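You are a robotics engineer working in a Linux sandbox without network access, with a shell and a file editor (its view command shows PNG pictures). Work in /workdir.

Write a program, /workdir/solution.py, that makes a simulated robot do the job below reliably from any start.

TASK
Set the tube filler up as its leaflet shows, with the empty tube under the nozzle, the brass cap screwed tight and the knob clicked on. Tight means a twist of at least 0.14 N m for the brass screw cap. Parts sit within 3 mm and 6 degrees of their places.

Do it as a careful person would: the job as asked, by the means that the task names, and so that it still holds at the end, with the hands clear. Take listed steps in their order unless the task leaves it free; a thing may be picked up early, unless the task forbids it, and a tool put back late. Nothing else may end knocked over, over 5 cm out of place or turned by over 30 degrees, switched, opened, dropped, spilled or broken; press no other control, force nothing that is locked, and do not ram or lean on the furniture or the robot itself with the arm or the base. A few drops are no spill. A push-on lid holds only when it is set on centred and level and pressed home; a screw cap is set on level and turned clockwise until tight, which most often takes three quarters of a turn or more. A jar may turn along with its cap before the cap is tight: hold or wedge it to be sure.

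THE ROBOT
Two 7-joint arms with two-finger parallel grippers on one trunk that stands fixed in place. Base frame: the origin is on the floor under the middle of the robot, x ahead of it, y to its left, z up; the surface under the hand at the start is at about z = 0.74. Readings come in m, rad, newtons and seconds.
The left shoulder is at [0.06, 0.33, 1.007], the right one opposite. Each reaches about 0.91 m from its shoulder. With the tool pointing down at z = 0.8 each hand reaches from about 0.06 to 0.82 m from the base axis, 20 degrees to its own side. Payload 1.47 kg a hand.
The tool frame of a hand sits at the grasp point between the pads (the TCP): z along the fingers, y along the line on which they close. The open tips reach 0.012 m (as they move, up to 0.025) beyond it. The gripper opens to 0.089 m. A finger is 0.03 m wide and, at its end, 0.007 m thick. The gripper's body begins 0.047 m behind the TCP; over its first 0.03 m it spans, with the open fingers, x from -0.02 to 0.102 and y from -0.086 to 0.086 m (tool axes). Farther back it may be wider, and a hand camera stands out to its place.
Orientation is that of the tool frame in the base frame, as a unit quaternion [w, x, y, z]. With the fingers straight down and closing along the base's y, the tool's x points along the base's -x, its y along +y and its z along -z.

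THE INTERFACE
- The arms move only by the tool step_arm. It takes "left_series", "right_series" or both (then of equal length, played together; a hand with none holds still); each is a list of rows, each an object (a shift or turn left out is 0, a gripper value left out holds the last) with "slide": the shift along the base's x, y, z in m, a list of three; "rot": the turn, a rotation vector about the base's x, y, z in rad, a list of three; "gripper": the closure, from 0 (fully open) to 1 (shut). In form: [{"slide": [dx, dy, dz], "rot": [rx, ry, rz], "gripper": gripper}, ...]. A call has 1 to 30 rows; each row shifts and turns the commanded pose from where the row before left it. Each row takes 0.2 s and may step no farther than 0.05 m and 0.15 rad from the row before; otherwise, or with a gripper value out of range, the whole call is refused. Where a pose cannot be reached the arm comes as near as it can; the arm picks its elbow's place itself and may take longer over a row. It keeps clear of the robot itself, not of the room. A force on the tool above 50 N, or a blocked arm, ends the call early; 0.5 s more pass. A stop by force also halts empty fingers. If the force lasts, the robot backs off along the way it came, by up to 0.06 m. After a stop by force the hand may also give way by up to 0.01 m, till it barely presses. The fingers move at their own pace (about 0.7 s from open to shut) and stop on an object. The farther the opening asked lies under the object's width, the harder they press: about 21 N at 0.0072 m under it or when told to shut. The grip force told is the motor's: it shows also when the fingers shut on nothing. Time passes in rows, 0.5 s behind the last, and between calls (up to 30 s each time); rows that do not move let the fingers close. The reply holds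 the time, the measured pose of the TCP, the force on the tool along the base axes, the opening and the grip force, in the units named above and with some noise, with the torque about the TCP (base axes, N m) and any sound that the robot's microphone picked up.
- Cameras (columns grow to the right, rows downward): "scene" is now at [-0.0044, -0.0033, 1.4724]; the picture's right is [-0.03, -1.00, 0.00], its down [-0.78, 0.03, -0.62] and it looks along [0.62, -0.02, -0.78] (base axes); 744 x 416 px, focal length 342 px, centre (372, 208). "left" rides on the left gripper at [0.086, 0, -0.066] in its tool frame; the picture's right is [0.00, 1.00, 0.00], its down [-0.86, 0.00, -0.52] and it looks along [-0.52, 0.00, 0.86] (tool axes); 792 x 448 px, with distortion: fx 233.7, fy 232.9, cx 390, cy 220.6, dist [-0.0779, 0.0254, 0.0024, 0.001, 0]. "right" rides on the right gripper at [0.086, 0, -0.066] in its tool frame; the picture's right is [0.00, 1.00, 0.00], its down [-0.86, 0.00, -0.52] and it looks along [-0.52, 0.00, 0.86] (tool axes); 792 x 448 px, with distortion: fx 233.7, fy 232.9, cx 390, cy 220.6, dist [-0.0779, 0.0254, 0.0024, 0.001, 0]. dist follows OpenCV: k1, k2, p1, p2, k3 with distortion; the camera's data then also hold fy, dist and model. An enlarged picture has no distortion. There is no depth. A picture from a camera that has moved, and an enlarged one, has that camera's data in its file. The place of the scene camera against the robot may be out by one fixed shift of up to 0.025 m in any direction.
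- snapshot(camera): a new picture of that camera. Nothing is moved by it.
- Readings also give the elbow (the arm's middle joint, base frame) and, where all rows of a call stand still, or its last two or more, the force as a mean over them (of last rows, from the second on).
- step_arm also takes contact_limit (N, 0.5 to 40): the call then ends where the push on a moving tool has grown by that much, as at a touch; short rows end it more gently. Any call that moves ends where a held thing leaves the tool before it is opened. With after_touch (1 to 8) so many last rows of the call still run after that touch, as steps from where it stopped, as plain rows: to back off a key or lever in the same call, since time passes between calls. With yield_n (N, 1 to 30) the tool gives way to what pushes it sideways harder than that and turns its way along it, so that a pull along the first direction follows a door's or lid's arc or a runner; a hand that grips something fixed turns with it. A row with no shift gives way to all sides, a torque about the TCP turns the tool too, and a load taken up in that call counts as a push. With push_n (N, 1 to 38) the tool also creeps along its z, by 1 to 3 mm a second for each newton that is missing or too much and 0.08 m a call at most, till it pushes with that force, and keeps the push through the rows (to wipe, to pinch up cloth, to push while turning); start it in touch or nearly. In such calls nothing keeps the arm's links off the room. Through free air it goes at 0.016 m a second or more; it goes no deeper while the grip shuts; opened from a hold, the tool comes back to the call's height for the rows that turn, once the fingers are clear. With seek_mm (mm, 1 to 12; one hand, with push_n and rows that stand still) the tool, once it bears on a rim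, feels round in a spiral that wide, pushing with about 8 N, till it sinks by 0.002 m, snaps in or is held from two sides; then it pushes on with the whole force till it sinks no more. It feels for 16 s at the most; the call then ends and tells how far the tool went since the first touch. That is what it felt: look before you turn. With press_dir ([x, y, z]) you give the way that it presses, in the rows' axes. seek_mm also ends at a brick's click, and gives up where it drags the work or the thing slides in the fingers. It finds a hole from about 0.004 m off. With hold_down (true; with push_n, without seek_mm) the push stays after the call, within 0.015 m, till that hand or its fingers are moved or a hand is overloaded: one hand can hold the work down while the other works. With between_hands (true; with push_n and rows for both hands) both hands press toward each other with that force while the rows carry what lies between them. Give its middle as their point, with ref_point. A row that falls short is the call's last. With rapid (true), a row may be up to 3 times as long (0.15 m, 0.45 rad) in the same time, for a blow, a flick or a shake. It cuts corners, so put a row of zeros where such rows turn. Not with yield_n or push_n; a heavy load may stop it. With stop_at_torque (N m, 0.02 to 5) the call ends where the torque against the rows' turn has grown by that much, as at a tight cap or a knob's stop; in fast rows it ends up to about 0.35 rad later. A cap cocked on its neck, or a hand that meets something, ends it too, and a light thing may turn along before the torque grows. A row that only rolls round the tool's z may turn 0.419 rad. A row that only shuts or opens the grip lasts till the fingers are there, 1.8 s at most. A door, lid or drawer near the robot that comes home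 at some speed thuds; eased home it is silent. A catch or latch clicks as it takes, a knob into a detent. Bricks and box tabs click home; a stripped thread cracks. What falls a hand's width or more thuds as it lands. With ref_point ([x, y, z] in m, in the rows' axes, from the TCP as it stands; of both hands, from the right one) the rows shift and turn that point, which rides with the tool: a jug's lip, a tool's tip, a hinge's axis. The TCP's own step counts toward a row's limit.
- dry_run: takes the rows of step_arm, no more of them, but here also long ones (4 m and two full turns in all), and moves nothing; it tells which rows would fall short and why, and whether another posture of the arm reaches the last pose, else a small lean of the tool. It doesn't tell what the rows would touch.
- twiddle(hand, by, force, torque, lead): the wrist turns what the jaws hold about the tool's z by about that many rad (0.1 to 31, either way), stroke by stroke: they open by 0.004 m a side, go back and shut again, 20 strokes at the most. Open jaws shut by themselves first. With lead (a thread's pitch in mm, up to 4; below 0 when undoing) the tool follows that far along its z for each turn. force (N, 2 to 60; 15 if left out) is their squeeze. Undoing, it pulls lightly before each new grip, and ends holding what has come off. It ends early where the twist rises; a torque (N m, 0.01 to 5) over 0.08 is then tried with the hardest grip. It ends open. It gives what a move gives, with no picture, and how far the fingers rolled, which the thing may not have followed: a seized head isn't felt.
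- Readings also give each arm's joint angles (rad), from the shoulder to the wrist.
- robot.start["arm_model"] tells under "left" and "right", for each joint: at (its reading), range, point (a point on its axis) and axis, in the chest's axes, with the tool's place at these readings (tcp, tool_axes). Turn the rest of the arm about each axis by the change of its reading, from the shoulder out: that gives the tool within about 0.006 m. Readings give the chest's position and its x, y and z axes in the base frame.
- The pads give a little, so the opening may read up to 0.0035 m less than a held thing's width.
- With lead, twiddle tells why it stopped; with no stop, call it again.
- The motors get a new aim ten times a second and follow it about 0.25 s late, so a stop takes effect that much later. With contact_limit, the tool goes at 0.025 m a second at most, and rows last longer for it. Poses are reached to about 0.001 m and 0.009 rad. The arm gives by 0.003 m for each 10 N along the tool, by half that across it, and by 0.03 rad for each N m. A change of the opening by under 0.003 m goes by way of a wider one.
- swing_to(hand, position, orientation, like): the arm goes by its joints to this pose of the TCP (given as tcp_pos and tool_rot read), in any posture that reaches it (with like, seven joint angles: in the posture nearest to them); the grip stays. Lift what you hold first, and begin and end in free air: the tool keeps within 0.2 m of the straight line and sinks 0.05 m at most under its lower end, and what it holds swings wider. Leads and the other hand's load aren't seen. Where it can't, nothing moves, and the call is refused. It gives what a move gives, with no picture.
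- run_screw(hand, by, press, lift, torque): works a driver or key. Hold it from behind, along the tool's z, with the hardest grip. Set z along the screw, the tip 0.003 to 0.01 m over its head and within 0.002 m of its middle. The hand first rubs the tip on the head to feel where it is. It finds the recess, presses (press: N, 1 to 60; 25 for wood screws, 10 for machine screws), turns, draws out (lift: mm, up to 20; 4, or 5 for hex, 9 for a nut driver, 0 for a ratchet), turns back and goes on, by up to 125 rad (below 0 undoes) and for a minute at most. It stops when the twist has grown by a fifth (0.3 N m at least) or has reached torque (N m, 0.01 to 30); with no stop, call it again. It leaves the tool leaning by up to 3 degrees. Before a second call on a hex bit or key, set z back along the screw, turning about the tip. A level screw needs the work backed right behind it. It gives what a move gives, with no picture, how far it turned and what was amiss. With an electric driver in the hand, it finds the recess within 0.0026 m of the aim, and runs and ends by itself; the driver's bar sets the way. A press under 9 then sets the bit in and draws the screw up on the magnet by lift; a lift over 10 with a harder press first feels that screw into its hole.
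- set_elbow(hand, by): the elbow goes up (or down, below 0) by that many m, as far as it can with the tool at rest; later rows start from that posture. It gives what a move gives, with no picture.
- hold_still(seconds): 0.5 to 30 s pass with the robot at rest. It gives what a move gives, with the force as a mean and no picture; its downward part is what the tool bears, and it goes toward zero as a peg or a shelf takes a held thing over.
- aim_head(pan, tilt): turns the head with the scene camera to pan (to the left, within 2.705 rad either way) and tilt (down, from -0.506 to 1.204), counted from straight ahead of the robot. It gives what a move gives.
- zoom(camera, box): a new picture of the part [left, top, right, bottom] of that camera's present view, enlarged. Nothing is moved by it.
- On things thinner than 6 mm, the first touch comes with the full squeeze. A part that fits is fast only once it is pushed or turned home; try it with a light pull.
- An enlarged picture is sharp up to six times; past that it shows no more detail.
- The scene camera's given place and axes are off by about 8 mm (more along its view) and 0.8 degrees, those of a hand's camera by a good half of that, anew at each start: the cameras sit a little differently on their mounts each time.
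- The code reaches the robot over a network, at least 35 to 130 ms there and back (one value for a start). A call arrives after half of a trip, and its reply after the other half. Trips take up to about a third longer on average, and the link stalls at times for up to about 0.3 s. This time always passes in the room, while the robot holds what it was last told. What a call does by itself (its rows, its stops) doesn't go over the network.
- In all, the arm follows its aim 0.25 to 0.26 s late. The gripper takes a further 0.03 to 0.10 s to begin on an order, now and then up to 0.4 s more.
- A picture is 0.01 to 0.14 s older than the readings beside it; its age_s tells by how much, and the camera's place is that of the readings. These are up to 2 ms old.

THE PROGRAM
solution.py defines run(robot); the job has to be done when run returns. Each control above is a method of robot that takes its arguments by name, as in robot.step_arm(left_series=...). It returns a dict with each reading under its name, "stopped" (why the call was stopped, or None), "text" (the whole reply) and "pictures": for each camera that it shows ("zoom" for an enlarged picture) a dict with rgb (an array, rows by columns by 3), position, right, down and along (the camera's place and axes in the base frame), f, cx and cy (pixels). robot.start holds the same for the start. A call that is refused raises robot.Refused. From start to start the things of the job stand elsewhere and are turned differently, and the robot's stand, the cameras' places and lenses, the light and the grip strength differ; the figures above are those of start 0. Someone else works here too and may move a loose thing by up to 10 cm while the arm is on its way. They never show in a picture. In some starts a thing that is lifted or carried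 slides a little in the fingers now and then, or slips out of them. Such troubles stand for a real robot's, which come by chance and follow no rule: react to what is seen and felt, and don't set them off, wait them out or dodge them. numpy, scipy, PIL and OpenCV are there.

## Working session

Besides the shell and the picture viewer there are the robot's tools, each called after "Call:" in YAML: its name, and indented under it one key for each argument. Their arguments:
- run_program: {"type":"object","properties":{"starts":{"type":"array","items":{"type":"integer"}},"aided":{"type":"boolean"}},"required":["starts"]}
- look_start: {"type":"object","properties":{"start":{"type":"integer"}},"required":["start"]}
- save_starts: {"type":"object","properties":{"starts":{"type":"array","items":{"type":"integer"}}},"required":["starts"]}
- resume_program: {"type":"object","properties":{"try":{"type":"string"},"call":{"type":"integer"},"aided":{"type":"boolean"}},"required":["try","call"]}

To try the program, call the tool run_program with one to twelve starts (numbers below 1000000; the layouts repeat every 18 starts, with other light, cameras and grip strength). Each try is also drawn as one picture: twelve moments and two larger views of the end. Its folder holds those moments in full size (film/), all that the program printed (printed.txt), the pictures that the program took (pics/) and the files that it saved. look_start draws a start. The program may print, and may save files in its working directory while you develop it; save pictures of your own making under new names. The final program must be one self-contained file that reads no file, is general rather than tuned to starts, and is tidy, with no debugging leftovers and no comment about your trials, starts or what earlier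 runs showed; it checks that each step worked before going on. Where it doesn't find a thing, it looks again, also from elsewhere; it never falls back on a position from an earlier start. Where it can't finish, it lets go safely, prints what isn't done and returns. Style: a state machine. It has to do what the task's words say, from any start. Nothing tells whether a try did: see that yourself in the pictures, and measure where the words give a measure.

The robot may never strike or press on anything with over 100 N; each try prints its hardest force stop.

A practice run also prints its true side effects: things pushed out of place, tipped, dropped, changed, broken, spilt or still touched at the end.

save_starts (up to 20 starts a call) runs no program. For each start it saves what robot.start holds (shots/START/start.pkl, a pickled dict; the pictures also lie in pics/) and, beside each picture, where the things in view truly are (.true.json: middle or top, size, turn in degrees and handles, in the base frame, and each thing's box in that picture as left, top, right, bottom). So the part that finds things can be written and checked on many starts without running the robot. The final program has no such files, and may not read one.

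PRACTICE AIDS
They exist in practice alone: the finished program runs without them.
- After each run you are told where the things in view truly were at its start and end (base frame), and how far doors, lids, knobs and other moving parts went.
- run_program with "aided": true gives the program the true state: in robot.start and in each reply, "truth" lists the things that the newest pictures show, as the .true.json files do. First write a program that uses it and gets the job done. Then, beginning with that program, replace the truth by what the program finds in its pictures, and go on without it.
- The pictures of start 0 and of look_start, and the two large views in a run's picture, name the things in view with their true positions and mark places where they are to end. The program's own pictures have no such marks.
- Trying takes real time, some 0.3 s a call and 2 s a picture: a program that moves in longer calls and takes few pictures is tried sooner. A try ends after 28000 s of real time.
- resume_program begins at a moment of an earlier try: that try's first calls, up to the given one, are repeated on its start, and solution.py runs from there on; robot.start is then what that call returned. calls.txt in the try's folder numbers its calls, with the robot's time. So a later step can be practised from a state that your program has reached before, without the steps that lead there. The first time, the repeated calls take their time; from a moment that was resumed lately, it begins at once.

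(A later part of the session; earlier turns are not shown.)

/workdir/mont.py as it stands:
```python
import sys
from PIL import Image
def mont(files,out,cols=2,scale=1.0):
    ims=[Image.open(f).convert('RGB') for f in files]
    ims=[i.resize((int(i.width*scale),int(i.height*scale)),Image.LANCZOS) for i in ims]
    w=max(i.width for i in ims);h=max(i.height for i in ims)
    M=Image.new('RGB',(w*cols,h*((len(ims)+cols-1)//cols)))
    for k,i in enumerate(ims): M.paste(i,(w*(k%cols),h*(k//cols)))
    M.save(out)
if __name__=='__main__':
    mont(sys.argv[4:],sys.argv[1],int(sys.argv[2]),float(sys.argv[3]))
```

View /workdir/runs/047_start209/film.png

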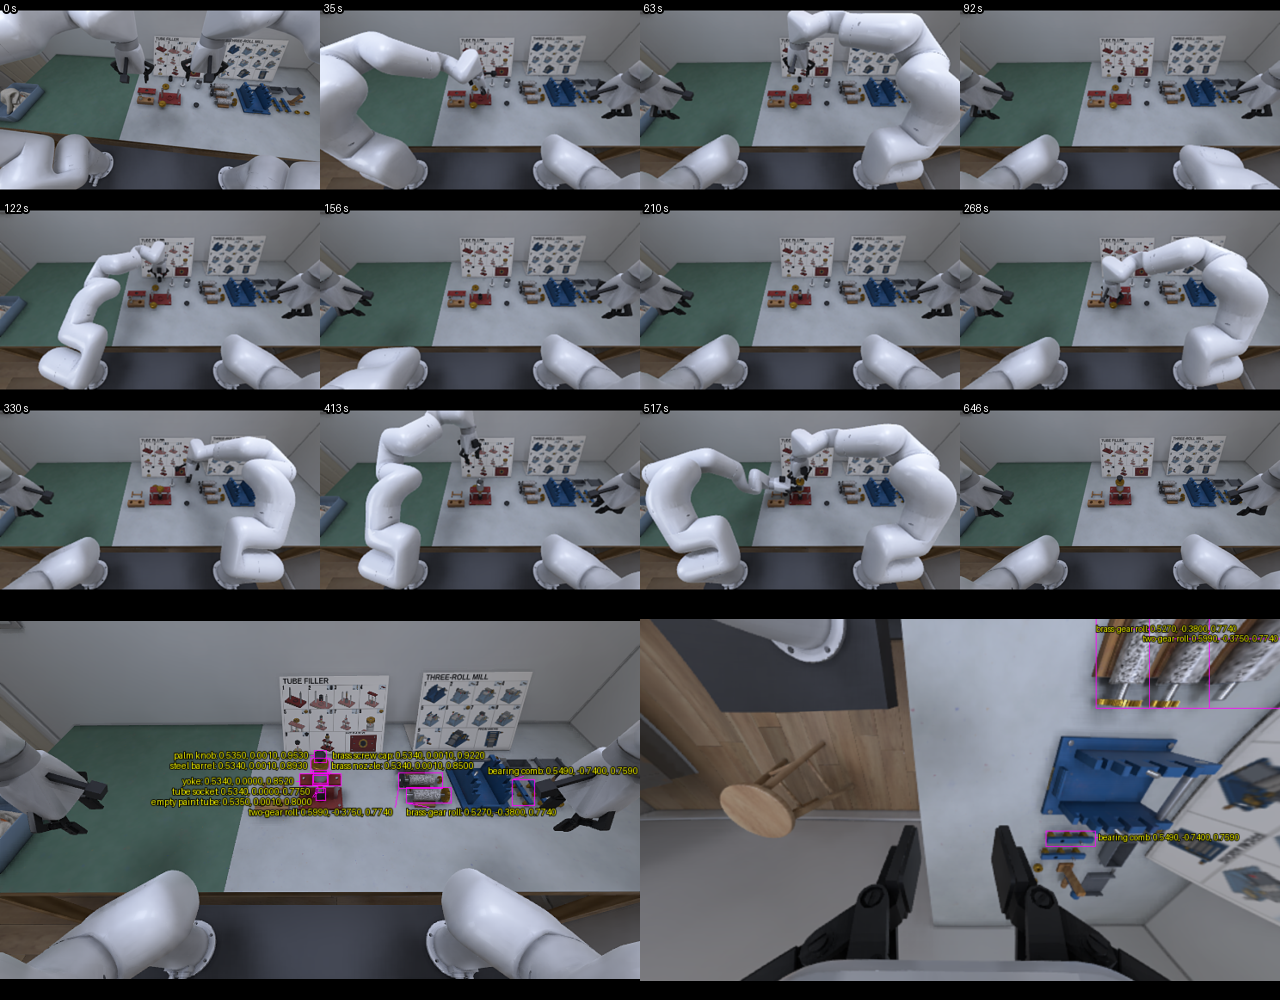

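View /workdir/runs/047_start201/film.png

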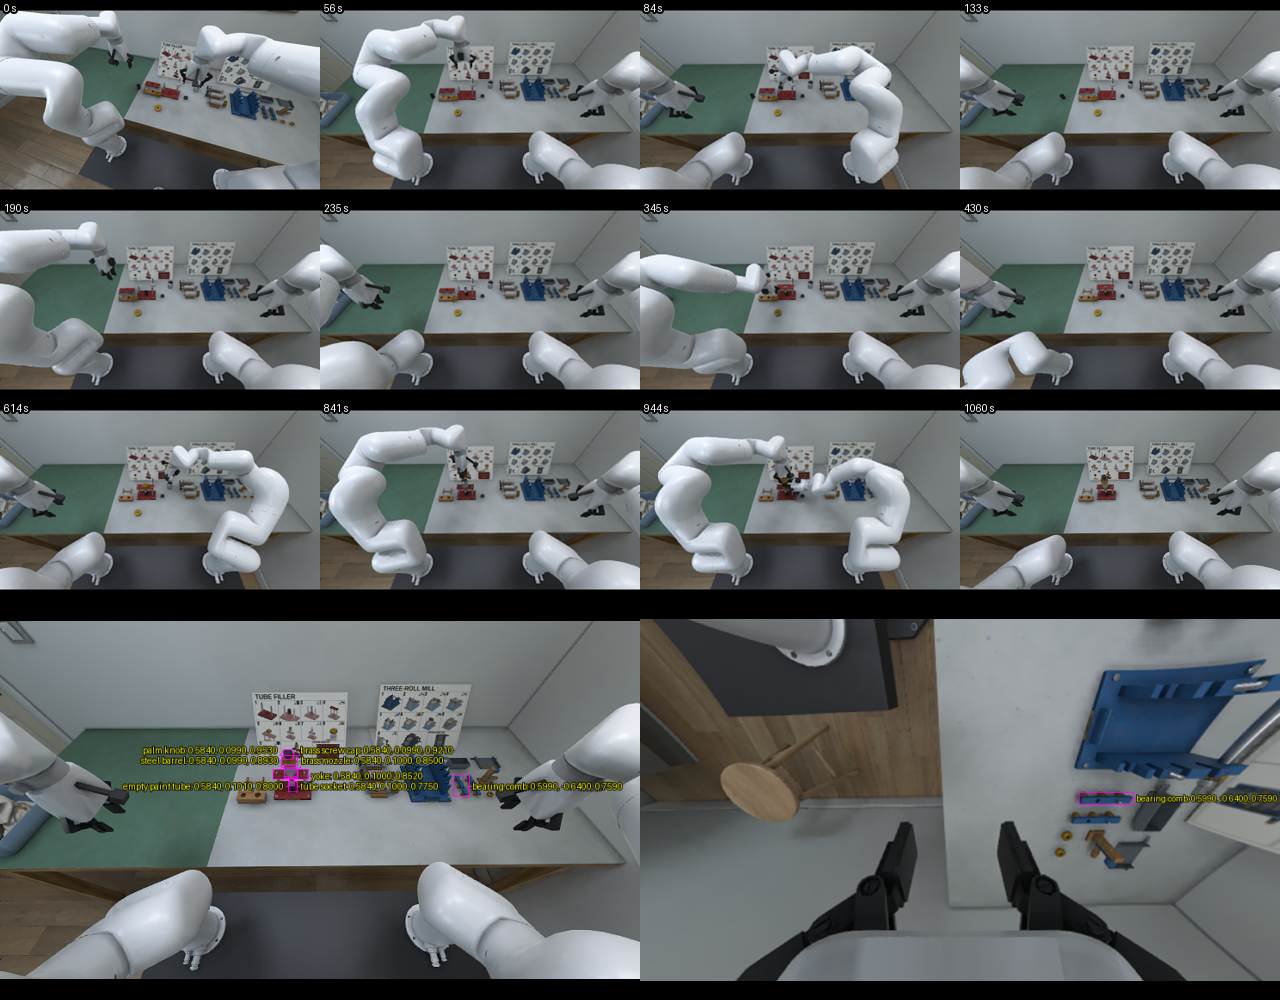

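```bash
cd /workdir; ls runs/047_start209 runs/047_start209/film; tail -45 runs/047_start209/calls.txt | cut -c1-260; echo; grep -n "def screw" -A60 solution.py | head -130
```

```text
runs/047_start209:
calls.txt
film
film.png
pics
printed.txt
solution.py

runs/047_start209/film:
00_0s.png
01_35s.png
02_63s.png
03_92s.png
04_122s.png
05_156s.png
06_210s.png
07_268s.png
08_330s.png
09_413s.png
10_517s.png
11_646s.png
245 486.9 s step_arm
246 489.5 s step_arm
247 516.8 s twiddle
248 535.9 s twiddle
249 559.1 s twiddle
250 570.6 s twiddle
251 571.7 s hold_still
252 571.7 s zoom
253 574.1 s step_arm
254 574.9 s step_arm
255 581.1 s step_arm
256 582.4 s swing_to
257 583.3 s step_arm
258 585.5 s step_arm
259 587.3 s step_arm
260 593.9 s step_arm
261 596.2 s step_arm
262 596.3 s zoom
263 598.1 s step_arm
264 604.0 s step_arm
265 606.1 s step_arm
266 607.2 s hold_still
267 607.2 s zoom
268 610.6 s step_arm
269 613.2 s step_arm
270 614.2 s hold_still
271 614.3 s zoom
272 615.1 s step_arm
273 616.6 s step_arm
274 617.6 s hold_still
275 620.9 s step_arm
276 622.0 s step_arm
277 625.1 s step_arm
278 625.9 s step_arm
279 626.9 s hold_still
280 627.0 s zoom
281 629.4 s step_arm
282 631.6 s step_arm
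283 632.6 s step_arm
284 635.0 s step_arm
285 636.0 s hold_still
286 636.0 s zoom
287 642.0 s step_arm
288 642.7 s step_arm
289 646.3 s swing_to
```

```bash
cd /workdir; sed -n 1692,1841p solution.py; ls runs/047_start209/pics | tail -8; cmp solution.py runs/047_start209/solution.py && echo same
```

```text
    # ---- states: fitting a part

    def carry(self):
        """Brings the part over its place, and looks how it sits in the fingers."""
        room, part, grasp = self.room, self.part, self.grasp
        for _ in range(3):
            fitting = room.fitting(grasp.hand, part, grasp.held)
            if not fitting:
                return self.put_aside
            over = shifted(fitting[1], UP * (part.entry - part.seat + HOVER))
            self.go(grasp.hand, compose(over, invert(grasp.held)))
            before = grasp.held
            self.goal = shifted(fitting[1], self.sight())
            if length(grasp.held[1] - before[1]) < 0.08:
                return self.insert
        raise Trouble(f"the {part.name} keeps turning in the fingers")

    def insert(self):
        """Lowers the part till it rests in its place; where it does not go in, feels round for the opening."""
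        body, part, hand = self.body, self.part, self.grasp.hand
        body.heard = ""
        for radius in (1.6 * MM, 3 * MM):
            aim = self.goal
            beside = [shifted(aim, spin(k * np.pi / 3) @ (radius, 0, 0)) for k in range(6)]
            if self.probe(aim) or self.seek(radius) or any(self.probe(goal) for goal in beside):
                return self.press_on if part is KNOB else self.release
            body.feel(hand, self.tool_at(part.entry - part.seat + HOVER), 15)
            self.goal = shifted((self.room.seat(part)[0], aim[1]), self.sight())
            self.expect_level()
        self.failed_grasps.append(self.grasp.tool[1])
        raise Trouble(f"the {part.name} does not go into its place")

    def press_on(self):
        """Makes sure of the knob: by its click, or else by the piston coming along on a light pull."""
        body, hand = self.body, self.grasp.hand
        for force in (8, 16, 25):
            if not body.clicked():
                body.press(hand, force, 8)
            if body.clicked():
                self.knob_clicked = True
            else:
                body.feel(hand, self.tool_at(0.008), 10)
                fast = body.weight(hand) > 0.7
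                self.knob_clicked = self.lower() and fast
            if self.knob_clicked:
                return self.release
        raise Trouble("the knob does not click on")

    def release(self):
        """Lets go, and looks whether the part stays in its place."""
        body, room, part, hand = self.body, self.room, self.part, self.grasp.hand
        room.where[part] = self.goal
        self.let_go(hand)
        view = body.look(hand, placed(part.skin[::7], self.goal), 0.02)
        others = room.blockers(part)
        pose = settle([view], part, self.goal, [2 * MM] * 3 + [0.02, 0.02, 0.02 * (not part.round)], 2 * MM, others)
        seen = score(view, part, pose, others) > 0.3 and right_way_round(view, part, pose, others) > -0.7
        return self.accept if seen and self.in_place(pose) else self.study

    def accept(self):
        self.room.where[self.part] = self.room.seat(self.part)
        self.fitted.append(self.part)
        self.park_both()
        return self.choose

    def put_aside(self):
        """Rests the part on a free spot, as upright as this grasp allows, or else where it was; to take it anew."""
        body, room, part, grasp = self.body, self.room, self.part, self.grasp
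        staging = room.staging(grasp.hand, part, grasp.held, part.rests, TABLE_Z + 2.5 * MM)
        if staging:
            room.used_spots.append(part.middle(staging[1]) * (1, 1, 0))
            self.go(grasp.hand, compose(shifted(staging[1], UP * 0.03), invert(grasp.held)))
            self.sight()
            tool = compose(staging[1], invert(grasp.held))
        else:
            self.go(grasp.hand, grasp.lifted)
            tool = grasp.tool
        body.feel(grasp.hand, shifted(tool, -UP * 0.01), 3)
        room.where[part] = compose(body.pose(grasp.hand), grasp.held)
        self.let_go(grasp.hand)
        if part is self.in_the_way:
            self.in_the_way = None
        return self.choose if self.may_retry() else self.give_up

    def tighten(self):
        """Screws the cap tight while the other hand keeps the barrel from turning along."""
        body, room = self.body, self.room
        self.fitted.remove(CAP)
        pair = room.cap_grasps()
        if not pair:
            raise Trouble("the hands cannot both get at the barrel and the cap")
        hold, screw = pair
        self.reach_round(BARREL, hold, look=False)
        body.grip(hold.hand, BARREL.width - SQUEEZE)
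        body.rest()
        if not body.grips(hold.hand, BARREL):
            raise Trouble("the fingers did not close on the barrel")
        self.reach_round(CAP, screw, look=False)
        stops = 0
        for _ in range(7):
            reply = body.call("twiddle", hand=screw.hand, by=5.0, force=20, torque=CAP_TORQUE, lead=THREAD_PITCH_MM)
            self.cap_turned += reply["fingers rolled"]
            stops = stops + 1 if "torque asked" in (reply["stopped"] or "") else 0
            if stops == 2:
                break
        view = body.look(screw.hand, placed(CAP.skin[::7], room.where[CAP]), 0.012)
        halfway = shifted(room.where[BASE], UP * (CAP_TIGHT + CAP.seat) / 2)
        seen = settle([view], CAP, halfway, [MM, MM, 3 * MM, 0, 0, 0], 3 * MM, room.blockers(CAP))
        sunk = room.seat(CAP)[0][2] - seen[0][2]
        room.where[CAP] = shifted(room.seat(CAP), -UP * sunk)
        fed = self.cap_turned / (2 * np.pi) * THREAD_PITCH_MM * MM
        self.cap_tight = stops == 2 and (sunk + fed) / 2 > 0.6 * (CAP.seat - CAP_TIGHT)
        if stops == 2 and not self.cap_tight:
            body.call("twiddle", hand=screw.hand, by=-self.cap_turned - 0.5, force=30, lead=-THREAD_PITCH_MM)
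        for hand in (screw.hand, hold.hand):
            self.let_go(hand)
            self.park(hand)
        if not self.cap_tight:
            self.cap_turned = 0.0
            raise Trouble("the cap did not come tight on its seat")
        self.fitted.append(CAP)
        return self.choose

    # ---- states: ending

    def recover(self):
        """Gets the hands empty and clear, to go on from there."""
        if self.failed_state in (self.study, self.look_for):
            self.room.where.pop(self.part, None)
        if self.body.carried and self.failed_state not in (self.take, self.put_aside, self.recover):
            return self.put_aside
        if BASE not in self.room.where:
            return self.find_base
        self.in_the_way = None
        for hand in self.steepest_first():
            self.clear(hand)
        return self.choose if self.part else self.calibrate

    def give_up(self):
        for hand in self.steepest_first():
            try:
                self.clear(hand)
            except Trouble as trouble:
                print(f"clearing the {hand} hand: {trouble}")
        undone = [f"fitting the {part.name}" for part in PARTS if part not in self.fitted]
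        print("Not done:", ", ".join(undone + ["tightening the cap"] * (not self.cap_tight)))

    def finish(self):
        print("Done: all parts are fitted, the cap is tight and the knob is clicked on.")

309_zoom.json
309_zoom.png
313_zoom.json
313_zoom.png
323_zoom.json
323_zoom.png
329_zoom.json
329_zoom.png
same
```

```bash
cd /workdir; files=""; for s in $(seq 200 211); do f=$(ls runs/047_start$s/pics/*zoom*.png | tail -1); files="$files $f"; done; echo $files; python mont.py /tmp/final_ends.png 4 0.5 $files; python -c "
from PIL import Image; print(Image.open('/tmp/final_ends.png').size)"
```

```text
runs/047_start200/pics/333_zoom.png runs/047_start201/pics/505_zoom.png runs/047_start202/pics/441_zoom.png runs/047_start203/pics/347_zoom.png runs/047_start204/pics/367_zoom.png runs/047_start205/pics/361_zoom.png runs/047_start206/pics/379_zoom.png runs/047_start207/pics/403_zoom.png runs/047_start208/pics/329_zoom.png runs/047_start209/pics/329_zoom.png runs/047_start210/pics/339_zoom.png runs/047_start211/pics/343_zoom.png
(1584, 669)
```

View /tmp/final_ends.png

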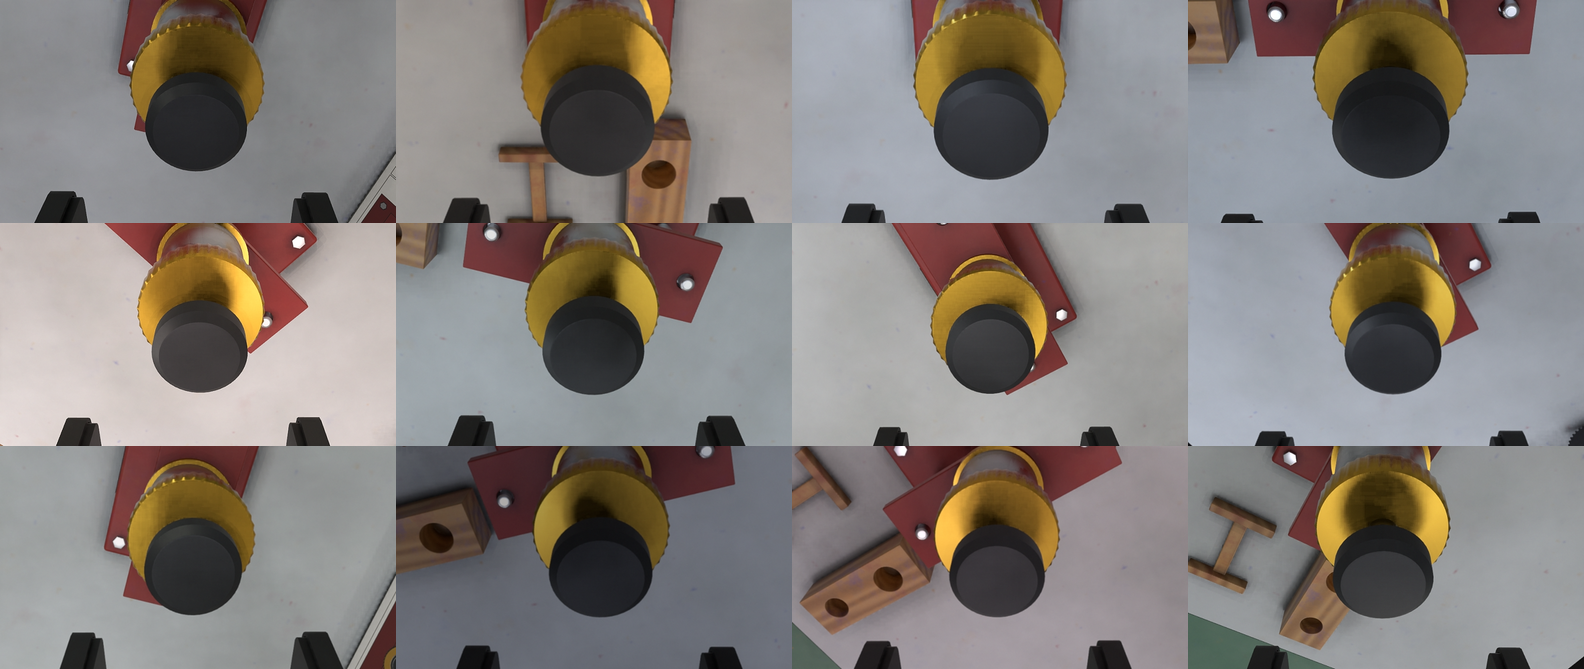

